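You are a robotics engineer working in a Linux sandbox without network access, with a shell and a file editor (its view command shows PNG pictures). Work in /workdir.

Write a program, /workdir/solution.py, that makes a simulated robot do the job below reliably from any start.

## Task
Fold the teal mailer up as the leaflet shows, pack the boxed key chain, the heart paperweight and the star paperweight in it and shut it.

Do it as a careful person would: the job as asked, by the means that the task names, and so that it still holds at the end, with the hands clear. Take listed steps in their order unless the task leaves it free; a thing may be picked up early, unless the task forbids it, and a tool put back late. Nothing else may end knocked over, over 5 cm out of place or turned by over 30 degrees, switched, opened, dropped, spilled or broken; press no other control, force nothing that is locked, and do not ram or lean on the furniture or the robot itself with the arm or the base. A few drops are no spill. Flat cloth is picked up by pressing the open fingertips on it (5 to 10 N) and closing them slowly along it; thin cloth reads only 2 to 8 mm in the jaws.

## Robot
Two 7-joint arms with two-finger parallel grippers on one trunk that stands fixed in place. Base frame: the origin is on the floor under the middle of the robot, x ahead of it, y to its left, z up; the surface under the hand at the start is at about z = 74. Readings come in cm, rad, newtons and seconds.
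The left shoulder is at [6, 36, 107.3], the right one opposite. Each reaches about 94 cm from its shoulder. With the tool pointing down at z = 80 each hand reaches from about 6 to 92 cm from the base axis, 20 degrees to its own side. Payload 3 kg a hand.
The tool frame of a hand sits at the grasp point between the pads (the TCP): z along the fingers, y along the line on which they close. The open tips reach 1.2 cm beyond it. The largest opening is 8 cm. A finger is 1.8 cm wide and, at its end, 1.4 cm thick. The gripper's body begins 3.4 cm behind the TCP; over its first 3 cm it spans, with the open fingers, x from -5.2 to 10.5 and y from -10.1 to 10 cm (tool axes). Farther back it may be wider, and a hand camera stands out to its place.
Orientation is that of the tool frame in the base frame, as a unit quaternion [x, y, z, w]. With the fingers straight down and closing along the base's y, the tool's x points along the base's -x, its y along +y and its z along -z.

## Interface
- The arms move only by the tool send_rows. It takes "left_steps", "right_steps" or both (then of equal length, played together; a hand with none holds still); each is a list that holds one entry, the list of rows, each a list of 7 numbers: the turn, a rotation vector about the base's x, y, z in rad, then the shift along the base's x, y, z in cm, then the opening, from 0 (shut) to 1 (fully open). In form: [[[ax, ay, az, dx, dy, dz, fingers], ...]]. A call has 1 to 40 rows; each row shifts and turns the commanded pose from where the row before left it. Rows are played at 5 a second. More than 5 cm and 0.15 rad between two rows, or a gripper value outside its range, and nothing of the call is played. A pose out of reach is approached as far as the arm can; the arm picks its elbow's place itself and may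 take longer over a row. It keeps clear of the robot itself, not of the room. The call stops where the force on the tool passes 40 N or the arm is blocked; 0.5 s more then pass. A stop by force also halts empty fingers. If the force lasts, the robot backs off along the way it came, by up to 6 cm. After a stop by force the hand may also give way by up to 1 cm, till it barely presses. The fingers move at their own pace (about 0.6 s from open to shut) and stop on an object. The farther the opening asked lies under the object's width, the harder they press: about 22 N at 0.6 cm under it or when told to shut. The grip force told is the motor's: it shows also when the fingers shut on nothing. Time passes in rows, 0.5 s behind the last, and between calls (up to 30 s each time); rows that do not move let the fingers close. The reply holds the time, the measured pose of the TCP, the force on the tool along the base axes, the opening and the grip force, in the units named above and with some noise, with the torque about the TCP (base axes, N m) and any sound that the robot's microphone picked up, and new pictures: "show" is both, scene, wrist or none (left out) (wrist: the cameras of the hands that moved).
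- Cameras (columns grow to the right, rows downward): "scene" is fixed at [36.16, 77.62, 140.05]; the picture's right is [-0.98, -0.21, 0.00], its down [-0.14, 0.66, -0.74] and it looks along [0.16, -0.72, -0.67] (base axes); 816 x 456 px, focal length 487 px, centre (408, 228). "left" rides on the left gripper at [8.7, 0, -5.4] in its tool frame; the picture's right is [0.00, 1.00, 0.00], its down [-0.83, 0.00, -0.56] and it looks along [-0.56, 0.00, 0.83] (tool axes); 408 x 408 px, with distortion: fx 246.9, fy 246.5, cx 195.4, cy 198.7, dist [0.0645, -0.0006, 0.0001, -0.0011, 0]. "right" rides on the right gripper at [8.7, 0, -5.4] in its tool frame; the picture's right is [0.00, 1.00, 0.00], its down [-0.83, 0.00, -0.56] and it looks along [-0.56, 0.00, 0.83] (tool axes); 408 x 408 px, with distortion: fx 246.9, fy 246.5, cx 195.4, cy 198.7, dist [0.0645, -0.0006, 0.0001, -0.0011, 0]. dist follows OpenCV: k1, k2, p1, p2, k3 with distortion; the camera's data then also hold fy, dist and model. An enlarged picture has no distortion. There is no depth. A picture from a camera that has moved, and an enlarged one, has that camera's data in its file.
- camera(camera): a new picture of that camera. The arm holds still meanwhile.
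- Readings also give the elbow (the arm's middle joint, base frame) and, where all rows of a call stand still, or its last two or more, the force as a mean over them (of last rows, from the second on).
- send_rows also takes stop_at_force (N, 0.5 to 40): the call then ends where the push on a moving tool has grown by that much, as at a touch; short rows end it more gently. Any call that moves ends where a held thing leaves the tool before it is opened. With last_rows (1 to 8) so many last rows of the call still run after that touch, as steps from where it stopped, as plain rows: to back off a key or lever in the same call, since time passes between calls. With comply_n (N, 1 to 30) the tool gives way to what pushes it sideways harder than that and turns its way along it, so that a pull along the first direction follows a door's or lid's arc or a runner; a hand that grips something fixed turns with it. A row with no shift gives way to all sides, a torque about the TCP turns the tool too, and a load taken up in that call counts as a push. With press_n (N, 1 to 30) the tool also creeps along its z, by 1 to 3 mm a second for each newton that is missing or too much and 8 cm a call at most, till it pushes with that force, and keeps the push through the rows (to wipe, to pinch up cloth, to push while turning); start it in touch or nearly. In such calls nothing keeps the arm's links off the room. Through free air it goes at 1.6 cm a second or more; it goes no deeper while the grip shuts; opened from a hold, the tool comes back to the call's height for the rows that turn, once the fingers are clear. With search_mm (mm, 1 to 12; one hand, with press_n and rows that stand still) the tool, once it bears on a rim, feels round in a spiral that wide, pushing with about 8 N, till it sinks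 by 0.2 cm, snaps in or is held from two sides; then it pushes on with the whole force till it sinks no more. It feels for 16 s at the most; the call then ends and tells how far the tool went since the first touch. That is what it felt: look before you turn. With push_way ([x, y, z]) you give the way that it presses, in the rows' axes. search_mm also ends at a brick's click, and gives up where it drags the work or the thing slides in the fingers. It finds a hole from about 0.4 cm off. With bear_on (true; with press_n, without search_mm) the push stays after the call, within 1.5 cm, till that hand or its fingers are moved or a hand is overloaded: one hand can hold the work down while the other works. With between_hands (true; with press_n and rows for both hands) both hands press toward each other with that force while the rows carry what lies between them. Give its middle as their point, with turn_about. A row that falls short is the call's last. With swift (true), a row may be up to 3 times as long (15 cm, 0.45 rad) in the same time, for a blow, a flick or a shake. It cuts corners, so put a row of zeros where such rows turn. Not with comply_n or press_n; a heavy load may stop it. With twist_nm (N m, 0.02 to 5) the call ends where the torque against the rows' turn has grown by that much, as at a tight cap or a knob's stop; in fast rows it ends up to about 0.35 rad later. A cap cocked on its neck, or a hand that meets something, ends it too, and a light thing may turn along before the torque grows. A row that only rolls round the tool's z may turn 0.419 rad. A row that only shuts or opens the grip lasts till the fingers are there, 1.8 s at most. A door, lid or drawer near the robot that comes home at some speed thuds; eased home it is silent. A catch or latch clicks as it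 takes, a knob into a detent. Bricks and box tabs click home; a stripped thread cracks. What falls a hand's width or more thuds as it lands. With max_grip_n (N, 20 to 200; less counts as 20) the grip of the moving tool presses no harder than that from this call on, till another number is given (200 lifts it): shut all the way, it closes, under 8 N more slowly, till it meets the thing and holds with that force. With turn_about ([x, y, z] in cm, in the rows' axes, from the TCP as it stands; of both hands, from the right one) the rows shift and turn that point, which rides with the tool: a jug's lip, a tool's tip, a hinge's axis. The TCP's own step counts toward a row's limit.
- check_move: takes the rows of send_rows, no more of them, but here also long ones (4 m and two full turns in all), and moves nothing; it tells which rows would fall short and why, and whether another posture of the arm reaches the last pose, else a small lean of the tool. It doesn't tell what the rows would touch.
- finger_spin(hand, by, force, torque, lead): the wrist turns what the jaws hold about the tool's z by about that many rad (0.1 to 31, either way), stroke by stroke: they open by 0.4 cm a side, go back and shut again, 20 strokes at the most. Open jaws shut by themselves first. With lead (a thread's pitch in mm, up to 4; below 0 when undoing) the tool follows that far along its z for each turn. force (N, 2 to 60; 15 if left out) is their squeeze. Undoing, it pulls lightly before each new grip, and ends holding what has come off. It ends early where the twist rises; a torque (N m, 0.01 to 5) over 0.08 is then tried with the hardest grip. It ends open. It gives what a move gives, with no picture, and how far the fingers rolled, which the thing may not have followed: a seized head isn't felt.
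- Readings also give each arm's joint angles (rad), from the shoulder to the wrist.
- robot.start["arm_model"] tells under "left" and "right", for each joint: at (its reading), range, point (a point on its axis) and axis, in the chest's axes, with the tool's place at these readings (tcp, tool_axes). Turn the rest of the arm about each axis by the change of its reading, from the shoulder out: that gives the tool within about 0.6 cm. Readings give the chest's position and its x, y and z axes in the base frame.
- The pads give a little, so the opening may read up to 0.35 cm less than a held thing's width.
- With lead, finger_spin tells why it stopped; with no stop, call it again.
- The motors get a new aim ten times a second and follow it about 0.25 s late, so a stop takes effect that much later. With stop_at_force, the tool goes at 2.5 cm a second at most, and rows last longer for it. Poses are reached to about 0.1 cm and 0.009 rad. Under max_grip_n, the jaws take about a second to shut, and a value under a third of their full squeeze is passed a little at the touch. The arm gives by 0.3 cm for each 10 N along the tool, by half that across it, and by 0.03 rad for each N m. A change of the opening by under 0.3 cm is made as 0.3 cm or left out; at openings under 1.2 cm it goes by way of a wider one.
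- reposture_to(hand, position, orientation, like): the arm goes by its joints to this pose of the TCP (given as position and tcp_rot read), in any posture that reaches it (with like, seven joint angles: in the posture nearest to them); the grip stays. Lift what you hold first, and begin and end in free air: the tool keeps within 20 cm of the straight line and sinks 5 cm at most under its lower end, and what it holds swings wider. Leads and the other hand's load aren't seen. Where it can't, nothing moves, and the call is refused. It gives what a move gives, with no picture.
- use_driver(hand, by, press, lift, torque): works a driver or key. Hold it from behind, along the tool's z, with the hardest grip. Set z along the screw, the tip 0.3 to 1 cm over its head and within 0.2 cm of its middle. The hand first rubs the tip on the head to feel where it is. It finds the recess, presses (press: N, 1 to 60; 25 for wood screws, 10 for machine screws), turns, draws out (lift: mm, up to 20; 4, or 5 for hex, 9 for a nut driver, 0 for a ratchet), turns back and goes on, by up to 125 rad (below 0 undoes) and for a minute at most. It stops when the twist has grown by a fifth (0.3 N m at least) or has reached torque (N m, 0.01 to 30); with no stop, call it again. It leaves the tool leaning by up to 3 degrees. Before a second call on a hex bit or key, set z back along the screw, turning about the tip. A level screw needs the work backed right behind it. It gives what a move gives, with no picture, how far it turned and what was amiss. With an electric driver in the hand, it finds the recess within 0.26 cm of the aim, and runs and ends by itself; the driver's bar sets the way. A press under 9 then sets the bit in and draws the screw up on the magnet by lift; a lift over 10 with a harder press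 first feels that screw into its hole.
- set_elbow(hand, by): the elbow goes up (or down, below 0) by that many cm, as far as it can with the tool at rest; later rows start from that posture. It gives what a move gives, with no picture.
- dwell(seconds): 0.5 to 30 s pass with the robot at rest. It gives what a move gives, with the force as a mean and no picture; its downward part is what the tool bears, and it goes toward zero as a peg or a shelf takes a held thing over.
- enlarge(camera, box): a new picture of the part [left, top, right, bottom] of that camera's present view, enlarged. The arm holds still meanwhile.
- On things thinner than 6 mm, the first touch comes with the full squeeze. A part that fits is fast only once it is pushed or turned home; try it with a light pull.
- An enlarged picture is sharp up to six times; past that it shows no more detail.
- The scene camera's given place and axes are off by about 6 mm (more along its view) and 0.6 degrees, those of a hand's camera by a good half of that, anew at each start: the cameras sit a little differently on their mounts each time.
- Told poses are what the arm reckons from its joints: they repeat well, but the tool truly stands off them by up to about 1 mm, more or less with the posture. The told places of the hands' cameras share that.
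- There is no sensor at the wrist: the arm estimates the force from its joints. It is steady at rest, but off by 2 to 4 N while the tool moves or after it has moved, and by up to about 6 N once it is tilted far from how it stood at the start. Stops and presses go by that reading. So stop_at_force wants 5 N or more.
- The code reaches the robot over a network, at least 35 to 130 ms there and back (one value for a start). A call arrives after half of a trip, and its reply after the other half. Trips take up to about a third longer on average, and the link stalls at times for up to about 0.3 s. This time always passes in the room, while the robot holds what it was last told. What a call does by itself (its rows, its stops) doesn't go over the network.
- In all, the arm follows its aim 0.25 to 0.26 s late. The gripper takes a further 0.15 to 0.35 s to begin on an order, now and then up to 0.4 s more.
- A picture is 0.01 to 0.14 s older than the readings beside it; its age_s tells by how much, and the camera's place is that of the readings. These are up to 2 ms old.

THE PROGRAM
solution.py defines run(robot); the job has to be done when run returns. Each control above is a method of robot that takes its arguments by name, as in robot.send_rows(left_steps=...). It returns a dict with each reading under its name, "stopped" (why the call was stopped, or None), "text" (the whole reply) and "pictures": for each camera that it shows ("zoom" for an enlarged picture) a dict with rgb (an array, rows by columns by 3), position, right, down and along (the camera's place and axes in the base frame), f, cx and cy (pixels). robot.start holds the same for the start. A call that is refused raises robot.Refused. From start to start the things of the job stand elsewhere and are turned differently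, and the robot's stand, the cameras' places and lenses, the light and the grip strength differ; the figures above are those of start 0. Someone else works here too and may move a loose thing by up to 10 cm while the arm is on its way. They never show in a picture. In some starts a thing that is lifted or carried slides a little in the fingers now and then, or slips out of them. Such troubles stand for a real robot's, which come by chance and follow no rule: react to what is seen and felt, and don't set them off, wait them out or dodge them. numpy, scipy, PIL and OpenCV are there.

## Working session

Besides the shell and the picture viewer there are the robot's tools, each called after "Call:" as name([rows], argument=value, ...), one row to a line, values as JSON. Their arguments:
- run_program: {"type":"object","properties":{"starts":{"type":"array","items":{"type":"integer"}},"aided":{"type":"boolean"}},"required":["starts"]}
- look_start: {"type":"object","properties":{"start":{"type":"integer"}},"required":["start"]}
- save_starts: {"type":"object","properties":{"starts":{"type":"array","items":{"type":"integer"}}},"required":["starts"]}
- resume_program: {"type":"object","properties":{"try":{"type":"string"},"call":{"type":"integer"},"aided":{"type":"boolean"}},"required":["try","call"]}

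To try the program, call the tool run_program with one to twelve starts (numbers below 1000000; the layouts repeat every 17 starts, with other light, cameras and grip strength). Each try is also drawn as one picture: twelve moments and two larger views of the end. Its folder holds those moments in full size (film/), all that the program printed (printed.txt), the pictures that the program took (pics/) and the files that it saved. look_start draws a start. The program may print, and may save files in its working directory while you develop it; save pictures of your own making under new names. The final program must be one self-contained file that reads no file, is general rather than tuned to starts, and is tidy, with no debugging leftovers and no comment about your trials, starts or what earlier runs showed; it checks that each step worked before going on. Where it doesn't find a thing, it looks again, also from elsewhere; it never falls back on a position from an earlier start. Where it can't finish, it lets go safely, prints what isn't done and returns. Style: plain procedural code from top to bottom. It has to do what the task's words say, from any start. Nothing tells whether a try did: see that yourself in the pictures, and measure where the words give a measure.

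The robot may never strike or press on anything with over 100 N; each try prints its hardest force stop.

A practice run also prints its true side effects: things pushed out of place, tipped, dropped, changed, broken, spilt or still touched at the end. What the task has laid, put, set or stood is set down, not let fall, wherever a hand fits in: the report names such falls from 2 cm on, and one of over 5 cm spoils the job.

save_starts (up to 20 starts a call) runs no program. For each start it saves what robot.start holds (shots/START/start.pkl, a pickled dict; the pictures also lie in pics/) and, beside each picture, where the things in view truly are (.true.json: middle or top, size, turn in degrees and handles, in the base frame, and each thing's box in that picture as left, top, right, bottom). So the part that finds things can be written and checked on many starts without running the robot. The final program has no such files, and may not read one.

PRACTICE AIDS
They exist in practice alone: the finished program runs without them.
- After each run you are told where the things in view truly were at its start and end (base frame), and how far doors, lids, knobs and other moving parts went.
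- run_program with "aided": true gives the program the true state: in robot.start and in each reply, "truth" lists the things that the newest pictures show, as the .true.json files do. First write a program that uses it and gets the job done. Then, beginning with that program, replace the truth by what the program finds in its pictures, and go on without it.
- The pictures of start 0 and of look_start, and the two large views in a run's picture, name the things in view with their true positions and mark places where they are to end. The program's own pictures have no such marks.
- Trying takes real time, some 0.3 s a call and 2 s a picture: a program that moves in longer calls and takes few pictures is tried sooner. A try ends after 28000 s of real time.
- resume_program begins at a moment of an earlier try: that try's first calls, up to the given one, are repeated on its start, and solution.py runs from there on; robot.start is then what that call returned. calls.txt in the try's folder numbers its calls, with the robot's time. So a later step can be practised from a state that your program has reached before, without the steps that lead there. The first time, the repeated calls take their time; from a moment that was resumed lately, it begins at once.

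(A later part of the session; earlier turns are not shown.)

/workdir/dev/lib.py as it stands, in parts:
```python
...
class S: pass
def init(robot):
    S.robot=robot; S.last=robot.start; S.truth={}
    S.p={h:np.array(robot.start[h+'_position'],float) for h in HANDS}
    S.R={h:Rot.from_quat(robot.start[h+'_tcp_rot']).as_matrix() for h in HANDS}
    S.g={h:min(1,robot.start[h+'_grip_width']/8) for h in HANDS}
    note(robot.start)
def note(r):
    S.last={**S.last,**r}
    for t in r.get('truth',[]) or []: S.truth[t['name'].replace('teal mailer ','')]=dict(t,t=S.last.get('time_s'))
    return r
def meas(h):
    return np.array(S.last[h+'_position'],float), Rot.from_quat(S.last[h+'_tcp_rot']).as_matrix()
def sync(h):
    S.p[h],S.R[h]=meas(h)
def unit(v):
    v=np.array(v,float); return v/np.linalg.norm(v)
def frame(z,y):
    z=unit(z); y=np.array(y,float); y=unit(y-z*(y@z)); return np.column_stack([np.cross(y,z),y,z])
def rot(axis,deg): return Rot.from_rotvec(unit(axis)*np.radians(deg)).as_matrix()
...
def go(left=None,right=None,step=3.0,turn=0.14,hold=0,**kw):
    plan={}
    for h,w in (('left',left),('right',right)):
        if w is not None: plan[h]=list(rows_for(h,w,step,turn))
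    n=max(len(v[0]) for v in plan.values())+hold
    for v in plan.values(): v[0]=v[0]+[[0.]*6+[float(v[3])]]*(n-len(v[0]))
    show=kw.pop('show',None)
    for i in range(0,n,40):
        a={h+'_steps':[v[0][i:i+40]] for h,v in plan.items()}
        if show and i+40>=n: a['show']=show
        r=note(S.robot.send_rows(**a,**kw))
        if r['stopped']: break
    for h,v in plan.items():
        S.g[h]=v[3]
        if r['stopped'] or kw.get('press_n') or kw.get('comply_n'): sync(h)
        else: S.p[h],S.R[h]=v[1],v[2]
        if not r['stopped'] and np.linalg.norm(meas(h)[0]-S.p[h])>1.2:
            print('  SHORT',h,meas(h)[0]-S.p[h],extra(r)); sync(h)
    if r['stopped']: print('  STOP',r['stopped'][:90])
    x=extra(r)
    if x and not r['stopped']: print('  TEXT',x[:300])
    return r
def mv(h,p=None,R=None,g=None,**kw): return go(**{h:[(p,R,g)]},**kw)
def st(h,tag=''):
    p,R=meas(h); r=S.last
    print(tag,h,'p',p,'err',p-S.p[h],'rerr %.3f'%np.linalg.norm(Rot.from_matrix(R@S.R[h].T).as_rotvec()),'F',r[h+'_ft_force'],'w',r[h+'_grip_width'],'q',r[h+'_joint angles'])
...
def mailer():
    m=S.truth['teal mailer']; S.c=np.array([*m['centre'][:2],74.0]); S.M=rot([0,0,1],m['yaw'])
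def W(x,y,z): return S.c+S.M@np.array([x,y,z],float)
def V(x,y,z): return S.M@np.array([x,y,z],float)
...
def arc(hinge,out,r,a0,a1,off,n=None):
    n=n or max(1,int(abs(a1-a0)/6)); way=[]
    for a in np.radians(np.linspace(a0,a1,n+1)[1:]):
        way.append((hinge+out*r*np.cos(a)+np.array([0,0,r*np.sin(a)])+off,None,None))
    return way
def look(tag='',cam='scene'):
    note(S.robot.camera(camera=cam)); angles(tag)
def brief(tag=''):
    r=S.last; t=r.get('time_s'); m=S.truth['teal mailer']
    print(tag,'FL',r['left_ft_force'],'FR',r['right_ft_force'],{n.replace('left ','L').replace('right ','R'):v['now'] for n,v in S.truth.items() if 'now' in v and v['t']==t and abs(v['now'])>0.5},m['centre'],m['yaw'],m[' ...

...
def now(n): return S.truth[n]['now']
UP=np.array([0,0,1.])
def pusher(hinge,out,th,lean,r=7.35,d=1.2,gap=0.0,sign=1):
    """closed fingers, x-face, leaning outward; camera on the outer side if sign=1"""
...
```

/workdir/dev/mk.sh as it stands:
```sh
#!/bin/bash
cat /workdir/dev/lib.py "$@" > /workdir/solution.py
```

Call:
run_program(starts=[9], aided=true)

```text
start 9: the program ran to its end; ended at 60 s after 39 calls; force stops 2, the hardest at 40 N; side effects: mailer is still touched; picture: runs/011_start9/film.png
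truly, at the start (base frame, cm): teal mailer middle [56.5, 16.8, 74.1], turned 1.0 degrees; boxed key chain middle [43.6, -11.7, 74.8], turned -73.0 degrees; teal mailer inside top [56.5, 17.2, 74.3], turned 1.0 degrees; heart paperweight middle [42.2, -21.9, 74.8], turned 13.0 degrees; star paperweight middle [63.8, -19.8, 74.8], turned 103.0 degrees; teal mailer left back ear middle [44.1, 26.3, 74.1], turned to 0.0 degrees (shut 90.0, open 0.0); teal mailer left outer wall middle [43.0, 16.7, 74.1], turned to 0.0 degrees (shut 90.0, open 0.0); teal mailer back wall middle [56.4, 26.6, 74.1], turned to -0.0 degrees (shut 90.0, open 0.0); teal mailer left wall top middle [39.0, 16.6, 74.1], turned to 0.0 degrees (shut 90.0, open 0.0); teal mailer left lid wing middle [44.9, 36.1, 74.1], turned to 0.0 degrees (shut 90.0, open 0.0); teal mailer left inner wall middle [35.1, 16.6, 74.1], turned to 0.0 degrees (shut 90.0, open 0.0); teal mailer left front ear middle [44.3, 7.0, 74.1], turned to -0.0 degrees (shut 90.0, open 0.0); teal mailer lid middle [56.3, 36.2, 74.1], turned to -0.0 degrees (shut 90.0, open 0.0); teal mailer front wall middle [56.6, 7.0, 74.1], turned to 0.0 degrees (shut 90.0, open 0.0); teal mailer right back ear middle [68.7, 26.6, 74.1], turned to 0.0 degrees (shut 90.0, open 0.0); teal mailer right outer wall middle [70.0, 16.9, 74.1], turned to 0.0 degrees (shut 90.0, open 0.0)
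truly, at the end (base frame, cm): teal mailer middle [56.5, 16.8, 74.1], turned 1.0 degrees; boxed key chain middle [43.6, -11.7, 74.8], turned -73.0 degrees; teal mailer inside top [56.5, 17.2, 74.3], turned 1.0 degrees; heart paperweight middle [42.2, -21.9, 74.8], turned 13.0 degrees; teal mailer front wall middle [56.6, 7.0, 74.1], turned to 0.0 degrees (shut 90.0, open 0.0); teal mailer back wall middle [56.4, 26.6, 74.1], turned to 0.0 degrees (shut 90.0, open 0.0); teal mailer right front ear middle [68.9, 7.3, 74.2], turned to 0.0 degrees (shut 90.0, open 0.0); teal mailer left front ear middle [44.3, 7.0, 74.2], turned to 0.0 degrees (shut 90.0, open 0.0); teal mailer left outer wall middle [43.0, 16.7, 74.1], turned to 0.0 degrees (shut 90.0, open 0.0); teal mailer right outer wall middle [70.0, 16.9, 74.1], turned to 0.0 degrees (shut 90.0, open 0.0); teal mailer left back ear middle [44.1, 26.3, 74.1], turned to 0.0 degrees (shut 90.0, open 0.0); teal mailer right back ear middle [68.7, 26.6, 74.1], turned to 0.0 degrees (shut 90.0, open 0.0); teal mailer left wall top middle [39.0, 16.6, 74.1], turned to -0.0 degrees (shut 90.0, open 0.0); teal mailer right wall top middle [74.0, 17.0, 74.1], turned to -0.0 degrees (shut 90.0, open 0.0); teal mailer lid middle [56.3, 36.2, 74.1], turned to -0.0 degrees (shut 90.0, open 0.0); teal mailer left inner wall middle [35.1, 16.6, 74.2], turned to -0.0 degrees (shut 90.0, open 0.0)
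truly, parts that move: teal mailer left back ear turns from 90 (shut) to 0 (open) degrees: 0 at the start, 0 to 0 on the way, 0 at the end; teal mailer left outer wall turns from 90 (shut) to 0 (open) degrees: 0 at the start, 0 to 0 on the way, 0 at the end; teal mailer back wall turns from 90 (shut) to 0 (open) degrees: -0 at the start, -0 to -0 on the way, 0 at the end; teal mailer left wall top turns from 90 (shut) to 0 (open) degrees: 0 at the start, 0 to 0 on the way, -0 at the end; teal mailer left lid wing turns from 90 (shut) to 0 (open) degrees: 0 at the start, 0 to 0 on the way, 0 at the end; teal mailer left inner wall turns from 90 (shut) to 0 (open) degrees: 0 at the start, 0 to 0 on the way, -0 at the end; teal mailer left front ear turns from 90 (shut) to 0 (open) degrees: -0 at the start, -0 to -0 on the way, 0 at the end; teal mailer lid turns from 90 (shut) to 0 (open) degrees: -0 at the start, -0 to -0 on the way, -0 at the end
y 0 0 z 1.20 nominal 1.20 F 6.3 up in tool [-0.001, -0.004, -1.0] 0.0
y 10 0 z 1.32 nominal 1.34 F 7.8 up in tool [-0.172, -0.003, -0.985] 0.0
y 20 0 z 1.44 nominal 1.44 F 8.0 up in tool [-0.343, 0.003, -0.94] 0.0
y 35 0 z 1.50 nominal 1.50 F 8.1 up in tool [-0.576, -0.001, -0.818] 0.0
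  STOP stopped in row 3 (right hand): the force on the tool passed its limit at 40 N (the reading
  STOP stopped in row 14 (right hand): the force on the tool passed its limit at 40 N (the readin
y 50 0 z 2.76 nominal 1.46 F -3.9 up in tool [-0.667, 0.003, -0.745] 0.0
x 10 0 z 1.44 nominal 1.42 F 5.2 up in tool [-0.026, 0.171, -0.985] 0.0
x 20 0 z 1.63 nominal 1.61 F 4.0 up in tool [-0.03, 0.341, -0.94] 0.0
x 30 0 z 1.76 nominal 1.74 F 5.6 up in tool [-0.025, 0.495, -0.868] 0.0
x 10 1 z 2.10 nominal 2.12 F 4.3 up in tool [-0.028, 0.169, -0.985] 7.99
x 25 1 z 3.38 nominal 3.37 F 3.9 up in tool [-0.029, 0.42, -0.907] 7.99
a {} [([56.5, 16.8, 74.1], 1.0, 0)]
-14.3 FL [-5.8, 3.5, 14.5] FR [-0.7, -1.7, -0.1] {} [56.5, 16.8, 74.1] 1.0 0
-14.1 FL [-5.6, 3.5, 14.7] FR [-0.5, -1.8, 0.1] {} [56.5, 16.8, 74.1] 1.0 0
-13.95 FL [-5.8, 3.6, 14.5] FR [-0.2, -1.4, 0.0] {} [56.5, 16.8, 74.1] 1.0 0
5 FL [-5.9, 3.8, 15.0] FR [-0.4, -1.3, -0.7] {} [56.5, 16.8, 74.1] 1.0 0
10 FL [-5.3, 3.5, 13.8] FR [0.0, -1.6, -0.3] {} [56.5, 16.8, 74.1] 1.0 0
```

```bash
cd /workdir
cat > dev/e6.py <<'E'
def run(robot):
    init(robot); mailer()
    RL=rot(V(1,0,0),-30)@frame([0,0,-1],V(1,0,0))
    RR=frame([0,0,-1],V(-1,0,0))
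    go(left=[(W(0,0,6),RL,1)],right=[(W(3,-16,12),RR,0)])
    go(left=[(W(0,0,2.7),RL,1)],right=[(W(3,-14.6,2.5),RR,0)],step=1.5)
    z=1.22
    go(left=[(W(0,0,1.1),RL,1)],right=[(W(3,-14.6,z),RR,0)],step=0.2,hold=2)
    look('a'); mailer()
    for y in (-14.3,-14.1,-13.95):
        mv('right',W(3,y,z),step=0.3,hold=2); brief(round(y,2))
    p0=S.p['right'].copy(); hinge=W(3,-6.15,0.145); out=V(0,-1,0); off=p0-(hinge+out*7.25)
    a0=0
    for a in (5,10,15,20,30,40,50):
        go(right=arc(hinge,out,7.25,a0,a,off,n=3)); brief(a); a0=a
        if now('front wall')<a-6: break
    else:
        go(right=arc(hinge,out,7.25,50,20,off+out*0.3,n=10)); brief('down')
    mv('right',S.p['right']+out*2,step=0.5); brief('off')
    if now('front wall')<8: return
    mv('right',S.p['right']+out*2+UP*2); brief('off')
    mv('right',*pusher(hinge,out,30,35,gap=3),0)
    mv('left',W(0,0,3),step=0.5); mv('left',W(0,2.5,2.5));mv('left',W(0,2.5,1.1),step=0.3)
    def P(a,**k): return (*pusher(hinge,out,a,35,r=7.25,**k),None)
    def fold(a1):
        a0=now('front wall')
        p,R,_=P(max(a0+3,20)); go(right=[(p+out*1.5,R,None),(p,R,None)],step=1)
        go(right=[P(a) for a in np.linspace(max(20,a0+3),a1,int((a1-a0)/7))],hold=2); brief(('at',a1))
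        go(right=[P(a) for a in np.linspace(a1,max(a1-60,20),9)]); brief('back')
        mv('right',S.p['right']+out*1.5,step=1); brief('off')
    fold(70); fold(90); fold(110); fold(130); look()
    note(robot.dwell(seconds=5)); brief('5s')
    note(robot.dwell(seconds=10)); brief('15s')
E
dev/mk.sh dev/e6.py
```

```text
(no output)
```

Call:
run_program(starts=[9], aided=true)

```text
start 9: the program ran to its end; ended at 15 s after 10 calls; force stops 0; side effects: mailer is still touched; picture: runs/012_start9/film.png
truly, at the start (base frame, cm): teal mailer middle [56.5, 16.8, 74.1], turned 1.0 degrees; boxed key chain middle [43.6, -11.7, 74.8], turned -73.0 degrees; teal mailer inside top [56.5, 17.2, 74.3], turned 1.0 degrees; heart paperweight middle [42.2, -21.9, 74.8], turned 13.0 degrees; star paperweight middle [63.8, -19.8, 74.8], turned 103.0 degrees; teal mailer left back ear middle [44.1, 26.3, 74.1], turned to 0.0 degrees (shut 90.0, open 0.0); teal mailer left outer wall middle [43.0, 16.7, 74.1], turned to 0.0 degrees (shut 90.0, open 0.0); teal mailer back wall middle [56.4, 26.6, 74.1], turned to -0.0 degrees (shut 90.0, open 0.0); teal mailer left wall top middle [39.0, 16.6, 74.1], turned to 0.0 degrees (shut 90.0, open 0.0); teal mailer left lid wing middle [44.9, 36.1, 74.1], turned to 0.0 degrees (shut 90.0, open 0.0); teal mailer left inner wall middle [35.1, 16.6, 74.1], turned to 0.0 degrees (shut 90.0, open 0.0); teal mailer left front ear middle [44.3, 7.0, 74.1], turned to -0.0 degrees (shut 90.0, open 0.0); teal mailer lid middle [56.3, 36.2, 74.1], turned to -0.0 degrees (shut 90.0, open 0.0); teal mailer front wall middle [56.6, 7.0, 74.1], turned to 0.0 degrees (shut 90.0, open 0.0); teal mailer right back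 ear middle [68.7, 26.6, 74.1], turned to 0.0 degrees (shut 90.0, open 0.0); teal mailer right outer wall middle [70.0, 16.9, 74.1], turned to 0.0 degrees (shut 90.0, open 0.0)
truly, at the end (base frame, cm): teal mailer middle [56.5, 16.9, 74.1], turned 1.0 degrees; boxed key chain middle [43.6, -11.7, 74.8], turned -73.0 degrees; teal mailer inside top [56.5, 17.3, 74.3], turned 1.0 degrees; heart paperweight middle [42.2, -21.9, 74.8], turned 13.0 degrees; teal mailer front wall middle [56.7, 7.1, 74.2], turned to 1.0 degrees (shut 90.0, open 0.0); teal mailer back wall middle [56.4, 26.7, 74.1], turned to 0.0 degrees (shut 90.0, open 0.0); teal mailer right front ear middle [68.9, 7.4, 74.2], turned to 0.0 degrees (shut 90.0, open 0.0); teal mailer left outer wall middle [43.0, 16.7, 74.2], turned to 0.3 degrees (shut 90.0, open 0.0); teal mailer right outer wall middle [70.0, 17.1, 74.1], turned to 0.0 degrees (shut 90.0, open 0.0); teal mailer left front ear middle [44.4, 7.1, 74.2], turned to 0.0 degrees (shut 90.0, open 0.0); teal mailer left back ear middle [44.1, 26.4, 74.2], turned to 0.0 degrees (shut 90.0, open 0.0); teal mailer right back ear middle [68.7, 26.8, 74.2], turned to 0.0 degrees (shut 90.0, open 0.0); teal mailer left wall top middle [39.1, 16.6, 74.2], turned to -0.0 degrees (shut 90.0, open 0.0); teal mailer right wall top middle [74.0, 17.2, 74.2], turned to -0.0 degrees (shut 90.0, open 0.0); teal mailer lid middle [56.3, 36.3, 74.2], turned to -0.0 degrees (shut 90.0, open 0.0); teal mailer left inner wall middle [35.1, 16.6, 74.2], turned to -0.0 degrees (shut 90.0, open 0.0)
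truly, parts that move: teal mailer left back ear turns from 90 (shut) to 0 (open) degrees: 0 at the start, 0 to 0 on the way, 0 at the end; teal mailer left outer wall turns from 90 (shut) to 0 (open) degrees: 0 at the start, 0 to 0.3 on the way, 0.3 at the end; teal mailer back wall turns from 90 (shut) to 0 (open) degrees: -0 at the start, -0 to -0 on the way, 0 at the end; teal mailer left wall top turns from 90 (shut) to 0 (open) degrees: 0 at the start, 0 to 0 on the way, -0 at the end; teal mailer left lid wing turns from 90 (shut) to 0 (open) degrees: 0 at the start, 0 to 0 on the way, 0 at the end; teal mailer left inner wall turns from 90 (shut) to 0 (open) degrees: 0 at the start, 0 to 0 on the way, -0 at the end; teal mailer left front ear turns from 90 (shut) to 0 (open) degrees: -0 at the start, -0 to -0 on the way, 0 at the end; teal mailer lid turns from 90 (shut) to 0 (open) degrees: -0 at the start, -0 to -0 on the way, -0 at the end
a {} [([56.5, 16.8, 74.1], 1.0, 0)]
-14.3 FL [-4.7, 0.7, 17.4] FR [0.2, -4.6, 2.5] {} [56.5, 16.8, 74.1] 1.0 0
-14.1 FL [-4.6, 1.0, 17.0] FR [0.1, -7.3, 3.9] {} [56.5, 16.8, 74.1] 1.0 0
-13.95 FL [-4.6, 1.6, 16.1] FR [1.5, -9.3, 2.7] {} [56.5, 16.9, 74.1] 1.0 0
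5 FL [-3.8, 1.3, 15.7] FR [-0.1, -0.5, 1.0] {'front wall': 1.0} [56.5, 16.9, 74.1] 1.0 0
10 FL [-4.4, 1.8, 16.1] FR [-0.2, -0.5, 0.7] {'front wall': 1.0} [56.5, 16.9, 74.1] 1.0 0
off FL [-4.1, 1.9, 15.8] FR [-0.6, 0.1, 1.4] {'front wall': 1.0} [56.5, 16.9, 74.1] 1.0 0
```

```bash
cd /workdir && cat > dev/e7.py <<'E'
def run(robot):
    init(robot); mailer()
    RL=rot(V(1,0,0),-35)@frame([0,0,-1],V(1,0,0))
    RR=frame([0,0,-1],V(-1,0,0))
    go(left=[(W(0,0,6),RL,1)],right=[(W(3,-16,12),RR,0)])
    go(left=[(W(0,0,2.7),RL,1)],right=[(W(3,-14.9,2.5),RR,0)],step=1.5)
    go(left=[(W(0,0,0.8),RL,1)],step=0.2,hold=2)
    look('a'); mailer()
    hinge=W(3,-6.15,0.145); out=V(0,-1,0)
    def loc(): return S.M.T@(meas('right')[0]-S.c)
    for lean,pre,z0 in [(0,0.12,0.0),(0,0.25,-0.05),(-6,0.2,0.0),(3,0.2,0.0)]:
        l=np.radians(lean); zt=-out*np.sin(l)-UP*np.cos(l); x=out*np.cos(l)-UP*np.sin(l); R=frame(zt,np.cross(zt,x))
        h=max(0,1.8*np.sin(l))+z0
        def at(a,pre):
            a=np.radians(a); r=7.35-pre
            return hinge+(out*np.cos(a)+UP*np.sin(a))*r+(out*np.sin(a)-UP*np.cos(a))*(0.145-h)+x*0.9-zt*1.2
        mv('right',at(0,-0.7)+UP*0.8,R,step=1); mv('right',at(0,-0.4),R,step=0.25)
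        mv('right',at(0,pre),step=0.2,hold=1)
        print('case',lean,pre,z0)
        for a in (0,1.5,3,5,8,12,16,21,27,34,42):
            if a: mv('right',at(a,pre),step=0.25)
            print(' ',a,'err',S.M.T@(meas('right')[0]-S.p['right']),'F',S.last['right_ft_force'],now('front wall'),S.truth['front wall']['centre'],np.round(meas('left')[0],2)[1])
            if now('front wall')<a-4: break
        mv('right',S.p['right']+out*2.5,step=0.8); print('  off',now('front wall'))
        if now('front wall')>3: break
E
dev/mk.sh dev/e7.py
```

```text
(no output)
```

Call:
run_program(starts=[9], aided=true)

```text
start 9: the program ran to its end; ended at 43 s after 36 calls; force stops 0; side effects: mailer is still touched; picture: runs/013_start9/film.png
truly, at the start (base frame, cm): teal mailer middle [56.5, 16.8, 74.1], turned 1.0 degrees; boxed key chain middle [43.6, -11.7, 74.8], turned -73.0 degrees; teal mailer inside top [56.5, 17.2, 74.3], turned 1.0 degrees; heart paperweight middle [42.2, -21.9, 74.8], turned 13.0 degrees; star paperweight middle [63.8, -19.8, 74.8], turned 103.0 degrees; teal mailer left back ear middle [44.1, 26.3, 74.1], turned to 0.0 degrees (shut 90.0, open 0.0); teal mailer left outer wall middle [43.0, 16.7, 74.1], turned to 0.0 degrees (shut 90.0, open 0.0); teal mailer back wall middle [56.4, 26.6, 74.1], turned to -0.0 degrees (shut 90.0, open 0.0); teal mailer left wall top middle [39.0, 16.6, 74.1], turned to 0.0 degrees (shut 90.0, open 0.0); teal mailer left lid wing middle [44.9, 36.1, 74.1], turned to 0.0 degrees (shut 90.0, open 0.0); teal mailer left inner wall middle [35.1, 16.6, 74.1], turned to 0.0 degrees (shut 90.0, open 0.0); teal mailer left front ear middle [44.3, 7.0, 74.1], turned to -0.0 degrees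 (shut 90.0, open 0.0); teal mailer lid middle [56.3, 36.2, 74.1], turned to -0.0 degrees (shut 90.0, open 0.0); teal mailer front wall middle [56.6, 7.0, 74.1], turned to 0.0 degrees (shut 90.0, open 0.0); teal mailer right back ear middle [68.7, 26.6, 74.1], turned to 0.0 degrees (shut 90.0, open 0.0); teal mailer right outer wall middle [70.0, 16.9, 74.1], turned to 0.0 degrees (shut 90.0, open 0.0)
truly, at the end (base frame, cm): teal mailer middle [56.6, 16.8, 74.1], turned 1.0 degrees; boxed key chain middle [43.6, -11.7, 74.8], turned -73.0 degrees; teal mailer inside top [56.6, 17.2, 74.3], turned 1.0 degrees; heart paperweight middle [42.2, -21.9, 74.8], turned 13.0 degrees; teal mailer front wall middle [56.7, 7.0, 74.2], turned to 1.3 degrees (shut 90.0, open 0.0); teal mailer back wall middle [56.5, 26.6, 74.1], turned to 0.0 degrees (shut 90.0, open 0.0); teal mailer right front ear middle [68.9, 7.3, 74.2], turned to 0.0 degrees (shut 90.0, open 0.0); teal mailer right outer wall middle [70.1, 17.0, 74.1], turned to 0.0 degrees (shut 90.0, open 0.0); teal mailer left outer wall middle [43.1, 16.7, 74.1], turned to 0.0 degrees (shut 90.0, open 0.0); teal mailer right back ear middle [68.7, 26.6, 74.1], turned to 0.0 degrees (shut 90.0, open 0.0); teal mailer left front ear middle [44.4, 7.0, 74.2], turned to 0.0 degrees (shut 90.0, open 0.0); teal mailer left back ear middle [44.2, 26.3, 74.2], turned to 0.0 degrees (shut 90.0, open 0.0); teal mailer right wall top middle [74.0, 17.0, 74.2], turned to -0.0 degrees (shut 90.0, open 0.0); teal mailer left wall top middle [39.1, 16.6, 74.2], turned to -0.0 degrees (shut 90.0, open 0.0); teal mailer lid middle [56.3, 36.3, 74.1], turned to -0.0 degrees (shut 90.0, open 0.0); teal mailer right inner wall middle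 [78.0, 17.0, 74.2], turned to -0.0 degrees (shut 90.0, open 0.0)
truly, parts that move: teal mailer left back ear turns from 90 (shut) to 0 (open) degrees: 0 at the start, 0 to 0 on the way, 0 at the end; teal mailer left outer wall turns from 90 (shut) to 0 (open) degrees: 0 at the start, 0 to 0 on the way, 0 at the end; teal mailer back wall turns from 90 (shut) to 0 (open) degrees: -0 at the start, -0 to -0 on the way, 0 at the end; teal mailer left wall top turns from 90 (shut) to 0 (open) degrees: 0 at the start, 0 to 0 on the way, -0 at the end; teal mailer left lid wing turns from 90 (shut) to 0 (open) degrees: 0 at the start, 0 to 0 on the way, 0 at the end; teal mailer left inner wall turns from 90 (shut) to 0 (open) degrees: 0 at the start, 0 to 0 on the way, 0 at the end; teal mailer left front ear turns from 90 (shut) to 0 (open) degrees: -0 at the start, -0 to -0 on the way, 0 at the end; teal mailer lid turns from 90 (shut) to 0 (open) degrees: -0 at the start, -0 to -0 on the way, -0 at the end
a {} [([56.5, 16.8, 74.1], 1.0, 0)]
case 0 0.12 0.0
  0 err [ 0.07 -0.09  0.  ] F [-0.3, -3.1, 0.4] 0.1 [56.6, 7.0, 74.2] 16.79
  1.5 err [ 0.05 -0.08 -0.09] F [-0.4, -3.5, 0.0] 0.9 [56.6, 7.0, 74.2] 16.79
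  3 err [ 0.07 -0.07 -0.08] F [-0.4, -3.4, -0.5] 1.7 [56.6, 7.0, 74.3] 16.79
  5 err [0.06 0.08 0.07] F [-1.0, 0.0, -0.2] 1.1 [56.6, 7.0, 74.2] 16.79
  8 err [0.06 0.04 0.01] F [-1.1, 0.1, 0.2] 1.1 [56.6, 7.0, 74.2] 16.79
  off 1.1
case 0 0.25 -0.05
  0 err [ 0.05 -0.21  0.03] F [-1.7, -7.0, 5.1] 1.0 [56.6, 7.0, 74.2] 16.79
  1.5 err [ 0.06 -0.19 -0.15] F [-0.4, -7.3, 1.5] 1.1 [56.6, 7.0, 74.2] 16.79
  3 err [ 0.05 -0.19 -0.1 ] F [1.7, -5.6, 0.1] 2.8 [56.6, 7.0, 74.3] 16.8
  5 err [ 0.08  0.05 -0.01] F [-0.2, -0.6, 0.7] 1.2 [56.6, 7.0, 74.2] 16.8
  8 err [0.09 0.01 0.06] F [-0.5, -0.1, 0.3] 1.2 [56.6, 7.0, 74.2] 16.8
  off 1.2
case -6 0.2 0.0
  0 err [ 0.11 -0.16  0.  ] F [0.7, -5.5, 0.8] 0.6 [56.7, 7.0, 74.2] 16.8
  1.5 err [ 0.12 -0.17  0.02] F [0.4, -6.1, -0.2] 1.9 [56.7, 7.0, 74.3] 16.8
  3 err [ 0.13 -0.17 -0.04] F [0.7, -5.6, -0.5] 3.2 [56.7, 7.0, 74.3] 16.8
  5 err [ 0.13 -0.16 -0.07] F [0.7, -5.3, -1.0] 4.9 [56.7, 7.0, 74.5] 16.8
  8 err [0.05 0.04 0.08] F [0.3, -2.1, 0.2] 0.4 [56.7, 7.0, 74.2] 16.8
  off 0.4
case 3 0.2 0.0
  0 err [ 0.15 -0.13  0.04] F [0.3, -4.0, 0.9] 0.3 [56.7, 7.0, 74.2] 16.82
  1.5 err [ 0.15 -0.14 -0.03] F [-0.8, -4.3, 0.4] 1.0 [56.7, 7.0, 74.2] 16.82
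  3 err [ 0.11 -0.06  0.07] F [-0.9, -0.2, 0.2] 1.3 [56.7, 7.0, 74.2] 16.82
  5 err [ 0.16 -0.02  0.01] F [-1.0, -0.3, 0.5] 1.3 [56.7, 7.0, 74.2] 16.82
  8 err [ 0.13  0.08 -0.  ] F [-0.3, -0.3, 0.1] 1.3 [56.7, 7.0, 74.2] 16.82
  off 1.3
```

```bash
cd /workdir
cat > dev/e8.py <<'E'
def squeeze_pose(hinge,out,th,c,h0=0.03,sign=1,depth=0.0):
    """inner finger's far corner at distance c inside the hinge; returns tcp,R,opening"""
    t=np.radians(th); e=out*np.cos(t)+UP*np.sin(t); n=out*np.sin(t)-UP*np.cos(t)
    A=hinge-out*c+UP*0.145; B=hinge+e*7.35+n*(0.145-h0)
    y=unit(B-A); k=np.cross(out,UP); z=np.cross(y,k); z=z if z[2]<0 else -z
    w=np.linalg.norm(B-A)-1.4
    return B-y*w/2-z*1.2-UP*depth,frame(z,y*sign),w
def run(robot):
    init(robot); mailer()
    hinge=W(4,-6.15,0.145); out=V(0,-1,0); h='right'
    mv('left',[45,40,105])
    p,R,w=squeeze_pose(hinge,out,0,1.75,h0=0.06,sign=-1); print(w)
    mv(h,p+UP*8,R,1); mv(h,p+UP*1.2,step=2); look('a')
    mv(h,p-UP*0.5,step=0.25,hold=2); st(h)
    for g in (7.6,7.3):
        mv(h,None,None,g/8,hold=4); st(h); brief(g)
    for a in (3,6,10,15,20,27,35,45):
        p,R,w=squeeze_pose(hinge,out,a,1.5,h0=0.06,sign=-1,depth=0.45)
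        g=min(S.g[h]*8,w-0.15)
        if S.g[h]*8-g>0.05: g=S.g[h]*8-0.31
        mv(h,p,R,g/8,step=0.5,turn=0.05); brief(a); print('     err',S.M.T@(meas(h)[0]-S.p[h]),round(w,2),S.last['right_grip_width'],S.last['right_gripper_force'])
        if now('front wall')<a-6: break
    mv(h,None,None,1,hold=4); brief('open')
    mv(h,S.p[h]+UP*5,step=1); brief('off'); look()
    mailer()
    mv(h,W(0,0,5),frame([0,0,-1],V(1,0,0)) if False else frame([0,0,-1],V(0,1,0)),1); mv(h,W(0,0,2.2)); mv(h,W(0,0,1.0),step=0.25,hold=2); brief('press')
    mv(h,W(0,3,1.0),step=0.5,hold=2); brief('drag')
    mv(h,None,rot(UP,-20)@S.R[h],turn=0.07,hold=2); brief('turn')
    mv(h,S.p[h]+UP*3,step=1)
E
dev/mk.sh dev/e8.py
```

```text
(no output)
```

Call:
run_program(starts=[9], aided=true)

```text
start 9: the program ran to its end; ended at 27 s after 19 calls; force stops 1, the hardest at 40 N; side effects: none; picture: runs/014_start9/film.png
truly, at the start (base frame, cm): teal mailer middle [56.5, 16.8, 74.1], turned 1.0 degrees; boxed key chain middle [43.6, -11.7, 74.8], turned -73.0 degrees; teal mailer inside top [56.5, 17.2, 74.3], turned 1.0 degrees; heart paperweight middle [42.2, -21.9, 74.8], turned 13.0 degrees; star paperweight middle [63.8, -19.8, 74.8], turned 103.0 degrees; teal mailer left back ear middle [44.1, 26.3, 74.1], turned to 0.0 degrees (shut 90.0, open 0.0); teal mailer left outer wall middle [43.0, 16.7, 74.1], turned to 0.0 degrees (shut 90.0, open 0.0); teal mailer back wall middle [56.4, 26.6, 74.1], turned to -0.0 degrees (shut 90.0, open 0.0); teal mailer left wall top middle [39.0, 16.6, 74.1], turned to 0.0 degrees (shut 90.0, open 0.0); teal mailer left lid wing middle [44.9, 36.1, 74.1], turned to 0.0 degrees (shut 90.0, open 0.0); teal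 mailer left inner wall middle [35.1, 16.6, 74.1], turned to 0.0 degrees (shut 90.0, open 0.0); teal mailer left front ear middle [44.3, 7.0, 74.1], turned to -0.0 degrees (shut 90.0, open 0.0); teal mailer lid middle [56.3, 36.2, 74.1], turned to -0.0 degrees (shut 90.0, open 0.0); teal mailer front wall middle [56.6, 7.0, 74.1], turned to 0.0 degrees (shut 90.0, open 0.0); teal mailer right back ear middle [68.7, 26.6, 74.1], turned to 0.0 degrees (shut 90.0, open 0.0); teal mailer right outer wall middle [70.0, 16.9, 74.1], turned to 0.0 degrees (shut 90.0, open 0.0)
truly, at the end (base frame, cm): teal mailer middle [56.6, 17.5, 74.1], turned 1.0 degrees; boxed key chain middle [43.6, -11.7, 74.8], turned -73.0 degrees; teal mailer inside top [56.6, 17.9, 74.3], turned 1.0 degrees; heart paperweight middle [42.2, -21.9, 74.8], turned 13.0 degrees; teal mailer back wall middle [56.5, 27.3, 74.2], turned to 0.0 degrees (shut 90.0, open 0.0); teal mailer front wall middle [56.7, 7.7, 74.2], turned to 0.7 degrees (shut 90.0, open 0.0); teal mailer right outer wall middle [70.1, 17.6, 74.2], turned to 0.0 degrees (shut 90.0, open 0.0); teal mailer left outer wall middle [43.1, 17.3, 74.2], turned to 0.0 degrees (shut 90.0, open 0.0); teal mailer right back ear middle [68.7, 27.3, 74.2], turned to 0.0 degrees (shut 90.0, open 0.0); teal mailer left back ear middle [44.2, 27.0, 74.2], turned to 0.0 degrees (shut 90.0, open 0.0); teal mailer right front ear middle [69.0, 8.0, 74.2], turned to 0.0 degrees (shut 90.0, open 0.0); teal mailer left front ear middle [44.5, 7.7, 74.2], turned to 0.0 degrees (shut 90.0, open 0.0); teal mailer right wall top middle [74.1, 17.7, 74.2], turned to 0.0 degrees (shut 90.0, open 0.0); teal mailer left wall top middle [39.1, 17.3, 74.2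], turned to -0.0 degrees (shut 90.0, open 0.0); teal mailer lid middle [56.4, 36.9, 74.1], turned to -0.0 degrees (shut 90.0, open 0.0); teal mailer right inner wall middle [78.0, 17.7, 74.2], turned to -0.0 degrees (shut 90.0, open 0.0)
truly, parts that move: teal mailer left back ear turns from 90 (shut) to 0 (open) degrees: 0 at the start, 0 to 0 on the way, 0 at the end; teal mailer left outer wall turns from 90 (shut) to 0 (open) degrees: 0 at the start, 0 to 0 on the way, 0 at the end; teal mailer back wall turns from 90 (shut) to 0 (open) degrees: -0 at the start, -0 to -0 on the way, 0 at the end; teal mailer left wall top turns from 90 (shut) to 0 (open) degrees: 0 at the start, 0 to 0 on the way, -0 at the end; teal mailer left lid wing turns from 90 (shut) to 0 (open) degrees: 0 at the start, 0 to 0 on the way, 0 at the end; teal mailer left inner wall turns from 90 (shut) to 0 (open) degrees: 0 at the start, 0 to 0 on the way, 0 at the end; teal mailer left front ear turns from 90 (shut) to 0 (open) degrees: -0 at the start, -0 to -0 on the way, 0 at the end; teal mailer lid turns from 90 (shut) to 0 (open) degrees: -0 at the start, -0 to -0 on the way, -0 at the end
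7.702906129363303
a {} [([56.5, 16.8, 74.1], 1.0, 0)]
 right p [60.78  7.28 75.35] err [0.11 0.09 0.49] rerr 0.005 F [-2.8, -2.5, 10.2] w 7.99 q [0.499, 0.918, 0.192, 1.546, -0.206, 0.679, 0.757]
 right p [60.8   7.24 75.36] err [0.13 0.05 0.5 ] rerr 0.007 F [-2.4, -1.7, 10.0] w 7.66 q [0.497, 0.918, 0.192, 1.548, -0.204, 0.675, 0.757]
7.6 FL [-1.0, 0.7, -1.0] FR [-2.4, -1.7, 10.0] {} [56.6, 16.8, 74.2] 1.0 0
 right p [60.84  7.2  75.35] err [0.17 0.01 0.49] rerr 0.006 F [-3.0, -3.4, 10.5] w 7.52 q [0.497, 0.916, 0.192, 1.55, -0.204, 0.675, 0.759]
7.3 FL [-1.2, 0.7, -0.7] FR [-3.0, -3.4, 10.5] {} [56.6, 16.8, 74.2] 1.0 0
3 FL [-1.4, 1.1, -1.1] FR [-1.5, -1.1, 6.7] {'front wall': 2.3} [56.6, 16.9, 74.1] 1.0 0
     err [0.18 0.11 0.35] 7.45 7.46 2.4
6 FL [-1.3, 1.0, -1.0] FR [-0.1, -1.3, 5.1] {'front wall': 0.7} [56.6, 16.9, 74.1] 1.0 0
     err [0.21 0.11 0.33] 7.44 7.33 0.2
10 FL [-1.4, 0.7, -0.8] FR [-1.9, -2.2, 6.5] {'front wall': 0.7} [56.6, 16.9, 74.1] 1.0 0
     err [0.19 0.04 0.31] 7.42 7.33 0.0
open FL [-1.2, 0.6, -0.8] FR [-0.4, -1.2, 1.6] {'front wall': 0.7} [56.6, 17.0, 74.1] 1.0 0
off FL [-1.3, 0.7, -0.7] FR [0.3, -0.6, 0.0] {'front wall': 0.7} [56.6, 17.0, 74.2] 1.0 0
 {'front wall': 0.7} [([56.6, 17.0, 74.2], 1.0, 0)]
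press FL [-1.1, 1.6, -1.0] FR [-2.3, -2.6, 10.5] {'front wall': 0.7} [56.6, 17.0, 74.1] 1.0 0
  STOP stopped in row 4 (right hand): the force on the tool passed its limit at 40 N (the reading
drag FL [-0.9, 1.7, -0.2] FR [-0.7, -0.8, 1.5] {'front wall': 0.7} [56.6, 17.5, 74.1] 1.0 0
turn FL [-0.9, 1.9, -0.3] FR [-0.4, -1.0, 0.2] {'front wall': 0.7} [56.6, 17.5, 74.1] 1.0 0
```

```bash
cd /workdir && cat >> dev/lib.py <<'E'
def squeeze_pose(hinge,out,th,c,h0=0.03,sign=1,depth=0.0,L=7.35):
    """inner finger's far corner at distance c inside the hinge; returns tcp,R,opening"""
    t=np.radians(th); e=out*np.cos(t)+UP*np.sin(t); n=out*np.sin(t)-UP*np.cos(t)
    A=hinge-out*c+UP*0.145; B=hinge+e*L+n*(0.145-h0)
    y=unit(B-A); k=np.cross(out,UP); z=np.cross(y,k); z=z if z[2]<0 else -z
    w=np.linalg.norm(B-A)-1.4
    return B-y*w/2-z*1.2-UP*depth,frame(z,y*sign),w
E
sed -i "s/r\['stopped'\]\[:90\]/r['stopped'][:260]/" dev/lib.py
cat > dev/e9.py <<'E'
def run(robot):
    init(robot); mailer(); h='right'
    mv('left',[45,40,105])
    def tell(tag):
        m=S.truth['teal mailer']
        print(tag,'p',meas(h)[0],'err',meas(h)[0]-S.p[h],'F',S.last[h+'_ft_force'],'w',S.last[h+'_grip_width'],S.last[h+'_gripper_force'],m['centre'],m['yaw'],now('front wall'))
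    for d in (0.15,0.5):
        mailer(); R=frame([0,0,-1],V(0,1,0))
        mv(h,W(0,0,5),R,1); sync(h); mv(h,W(0,0,2.2),R); 
        if d<0.2: look()
        mv(h,W(0,0,1.49-d),step=0.25,hold=2); tell('press')
        for k in range(3):
            r=mv(h,S.p[h]+V(0,-0.5,0),step=0.25); tell('drag')
            if r['stopped']: break
        mv(h,S.p[h]+UP*2,step=1); tell('up')
    mailer(); hinge=W(4,-6.15,0.145); out=V(0,-1,0)
    p,R,w=squeeze_pose(hinge,out,0,1.75,h0=0.1,sign=-1)
    mv(h,p+UP*2,R,1); sync(h); mv(h,p+UP*1,R,1)
    mv(h,p-UP*1.0,step=0.25,hold=2); tell('down')
    for g in (7.6,7.3,7.0):
        mv(h,None,None,g/8,hold=3); tell(g)
    for a in (3,6,10,15,20,27,35,45):
        p,R,w=squeeze_pose(hinge,out,a,1.35,h0=0.1,sign=-1,depth=1.0)
        mv(h,p,R,None,step=0.5,turn=0.05); tell(a)
        if now('front wall')<a-5: break
    mv(h,None,None,1,hold=4); tell('open')
    mv(h,S.p[h]+UP*5,step=1); tell('off')
E
dev/mk.sh dev/e9.py
```

```text
(no output)
```

Call:
run_program(starts=[9], aided=true)

```text
start 9: the program ran to its end; ended at 41 s after 31 calls; force stops 0; side effects: none; picture: runs/015_start9/film.png
truly, at the start (base frame, cm): teal mailer middle [56.5, 16.8, 74.1], turned 1.0 degrees; boxed key chain middle [43.6, -11.7, 74.8], turned -73.0 degrees; teal mailer inside top [56.5, 17.2, 74.3], turned 1.0 degrees; heart paperweight middle [42.2, -21.9, 74.8], turned 13.0 degrees; star paperweight middle [63.8, -19.8, 74.8], turned 103.0 degrees; teal mailer left back ear middle [44.1, 26.3, 74.1], turned to 0.0 degrees (shut 90.0, open 0.0); teal mailer left outer wall middle [43.0, 16.7, 74.1], turned to 0.0 degrees (shut 90.0, open 0.0); teal mailer back wall middle [56.4, 26.6, 74.1], turned to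 -0.0 degrees (shut 90.0, open 0.0); teal mailer left wall top middle [39.0, 16.6, 74.1], turned to 0.0 degrees (shut 90.0, open 0.0); teal mailer left lid wing middle [44.9, 36.1, 74.1], turned to 0.0 degrees (shut 90.0, open 0.0); teal mailer left inner wall middle [35.1, 16.6, 74.1], turned to 0.0 degrees (shut 90.0, open 0.0); teal mailer left front ear middle [44.3, 7.0, 74.1], turned to -0.0 degrees (shut 90.0, open 0.0); teal mailer lid middle [56.3, 36.2, 74.1], turned to -0.0 degrees (shut 90.0, open 0.0); teal mailer front wall middle [56.6, 7.0, 74.1], turned to 0.0 degrees (shut 90.0, open 0.0); teal mailer right back ear middle [68.7, 26.6, 74.1], turned to 0.0 degrees (shut 90.0, open 0.0); teal mailer right outer wall middle [70.0, 16.9, 74.1], turned to 0.0 degrees (shut 90.0, open 0.0)
truly, at the end (base frame, cm): teal mailer middle [56.6, 15.9, 74.2], turned 1.0 degrees; boxed key chain middle [43.6, -11.7, 74.8], turned -73.0 degrees; teal mailer inside top [56.6, 16.3, 74.3], turned 1.0 degrees; heart paperweight middle [42.2, -21.9, 74.8], turned 13.0 degrees; star paperweight middle [63.8, -19.8, 74.8], turned 103.0 degrees; teal mailer front wall middle [56.8, 6.1, 74.5], turned to 6.0 degrees (shut 90.0, open 0.0); teal mailer right front ear middle [69.0, 6.5, 74.5], turned to 0.2 degrees (shut 90.0, open 0.0); teal mailer right outer wall middle [70.1, 16.1, 74.2], turned to 0.0 degrees (shut 90.0, open 0.0); teal mailer left front ear middle [44.5, 6.0, 74.5], turned to 0.0 degrees (shut 90.0, open 0.0); teal mailer right wall top middle [74.0, 16.2, 74.2], turned to -0.0 degrees (shut 90.0, open 0.0); teal mailer back wall middle [56.4, 25.7, 74.2], turned to -0.0 degrees (shut 90.0, open 0.0); teal mailer right inner wall middle [78.0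, 16.3, 74.2], turned to -0.0 degrees (shut 90.0, open 0.0); teal mailer left outer wall middle [43.1, 15.6, 74.2], turned to 0.0 degrees (shut 90.0, open 0.0); teal mailer right back ear middle [68.6, 25.8, 74.2], turned to 0.0 degrees (shut 90.0, open 0.0); teal mailer left wall top middle [39.1, 15.5, 74.2], turned to -0.0 degrees (shut 90.0, open 0.0); teal mailer left back ear middle [44.1, 25.3, 74.2], turned to 0.0 degrees (shut 90.0, open 0.0)
truly, parts that move: teal mailer left back ear turns from 90 (shut) to 0 (open) degrees: 0 at the start, 0 to 0 on the way, 0 at the end; teal mailer left outer wall turns from 90 (shut) to 0 (open) degrees: 0 at the start, 0 to 0 on the way, 0 at the end; teal mailer back wall turns from 90 (shut) to 0 (open) degrees: -0 at the start, -0 to -0 on the way, -0 at the end; teal mailer left wall top turns from 90 (shut) to 0 (open) degrees: 0 at the start, 0 to 0 on the way, -0 at the end; teal mailer left lid wing turns from 90 (shut) to 0 (open) degrees: 0 at the start, 0 to 0 on the way, 0 at the end; teal mailer left inner wall turns from 90 (shut) to 0 (open) degrees: 0 at the start, 0 to 0 on the way, 0 at the end; teal mailer left front ear turns from 90 (shut) to 0 (open) degrees: -0 at the start, -0 to -0 on the way, 0 at the end; teal mailer lid turns from 90 (shut) to 0 (open) degrees: -0 at the start, -0 to -0 on the way, 0 at the end
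 {} [([56.5, 16.8, 74.1], 1.0, 0)]
press p [56.57 16.76 75.48] err [ 0.07 -0.04  0.14] F [-1.4, -2.0, 5.0] w 7.99 0.1 [56.5, 16.8, 74.1] 1.0 0.0
drag p [56.5  16.37 75.48] err [-0.01  0.07  0.14] F [-0.9, 1.2, 4.1] w 7.99 0.1 [56.5, 16.6, 74.1] 1.0 0.0
drag p [56.52 15.92 75.49] err [0.   0.12 0.15] F [-0.8, 1.5, 3.8] w 7.99 0.1 [56.5, 16.3, 74.1] 1.0 0.0
drag p [56.51 15.29 75.47] err [-0.02 -0.01  0.13] F [-1.1, 1.5, 4.7] w 7.99 0.0 [56.5, 16.0, 74.1] 1.0 0.0
up p [56.57 15.17 77.23] err [ 0.04 -0.13 -0.11] F [-0.4, 0.1, 0.1] w 7.99 0.1 [56.5, 16.0, 74.2] 1.0 0.0
press p [56.53 16.09 75.46] err [0.03 0.09 0.47] F [-3.4, -3.0, 11.0] w 7.99 0.1 [56.5, 16.0, 74.1] 1.0 0.0
drag p [56.54 15.78 75.46] err [0.03 0.28 0.47] F [-1.3, 1.6, 9.4] w 7.99 0.0 [56.5, 15.9, 74.1] 1.0 0.0
drag p [56.52 15.23 75.46] err [0.   0.23 0.47] F [-1.6, 2.3, 8.8] w 7.99 0.0 [56.5, 15.7, 74.1] 1.0 0.0
drag p [56.51 14.81 75.47] err [-0.02  0.31  0.48] F [-1.5, 3.1, 8.2] w 7.99 0.1 [56.5, 15.5, 74.1] 1.0 0.0
up p [56.47 14.49 76.94] err [-0.06 -0.01 -0.05] F [-0.1, -0.7, 1.1] w 7.99 0.2 [56.5, 15.5, 74.1] 1.0 0.0
down p [60.79  5.95 75.32] err [0.12 0.05 0.94] F [-6.5, -5.3, 17.6] w 7.95 0.0 [56.6, 15.5, 74.1] 1.0 0.0
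7.6 p [60.82  6.05 75.33] err [0.15 0.15 0.95] F [-2.8, -2.0, 15.9] w 7.75 3.8 [56.6, 15.6, 74.1] 1.0 0.0
7.3 p [60.85  5.99 75.33] err [0.18 0.09 0.95] F [-3.8, -3.4, 16.5] w 7.62 7.6 [56.6, 15.6, 74.2] 1.0 0.0
7.0 p [60.88  5.97 75.33] err [0.21 0.07 0.95] F [-2.6, -3.6, 16.2] w 7.33 8.1 [56.6, 15.7, 74.2] 1.0 0.2
3 p [60.88  6.02 75.49] err [0.21 0.27 0.89] F [-1.4, -1.9, 13.7] w 7.29 7.7 [56.6, 15.7, 74.2] 1.0 2.3
6 p [60.9   6.05 75.65] err [0.23 0.23 0.83] F [-2.3, -1.5, 14.1] w 7.29 7.6 [56.6, 15.7, 74.1] 1.0 4.8
10 p [60.89  6.16 75.9 ] err [0.22 0.23 0.79] F [-0.3, -1.2, 12.5] w 7.26 7.1 [56.6, 15.7, 74.1] 1.0 8.5
15 p [60.9   6.27 76.2 ] err [0.24 0.18 0.74] F [-0.3, -1.8, 11.1] w 7.23 6.2 [56.6, 15.7, 74.1] 1.0 13.0
20 p [60.9   6.45 76.54] err [0.24 0.16 0.74] F [-0.3, -2.4, 11.7] w 7.19 5.2 [56.6, 15.7, 74.1] 1.0 17.9
27 p [60.88  6.75 77.  ] err [0.22 0.15 0.76] F [-2.8, -5.4, 14.5] w 7.13 3.3 [56.6, 15.7, 74.1] 1.0 24.6
35 p [60.84  7.26 77.46] err [0.19 0.23 0.76] F [-0.4, -2.2, 12.6] w 6.86 0.0 [56.6, 15.7, 74.1] 1.0 6.0
open p [60.97  7.31 77.78] err [0.32 0.28 1.08] F [-0.1, -1.3, 4.0] w 7.95 0.1 [56.7, 16.0, 74.2] 1.0 6.0
off p [60.71  7.   81.72] err [ 0.06 -0.03  0.02] F [-0.2, -0.8, -1.1] w 7.99 0.1 [56.6, 15.9, 74.2] 1.0 6.0
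```

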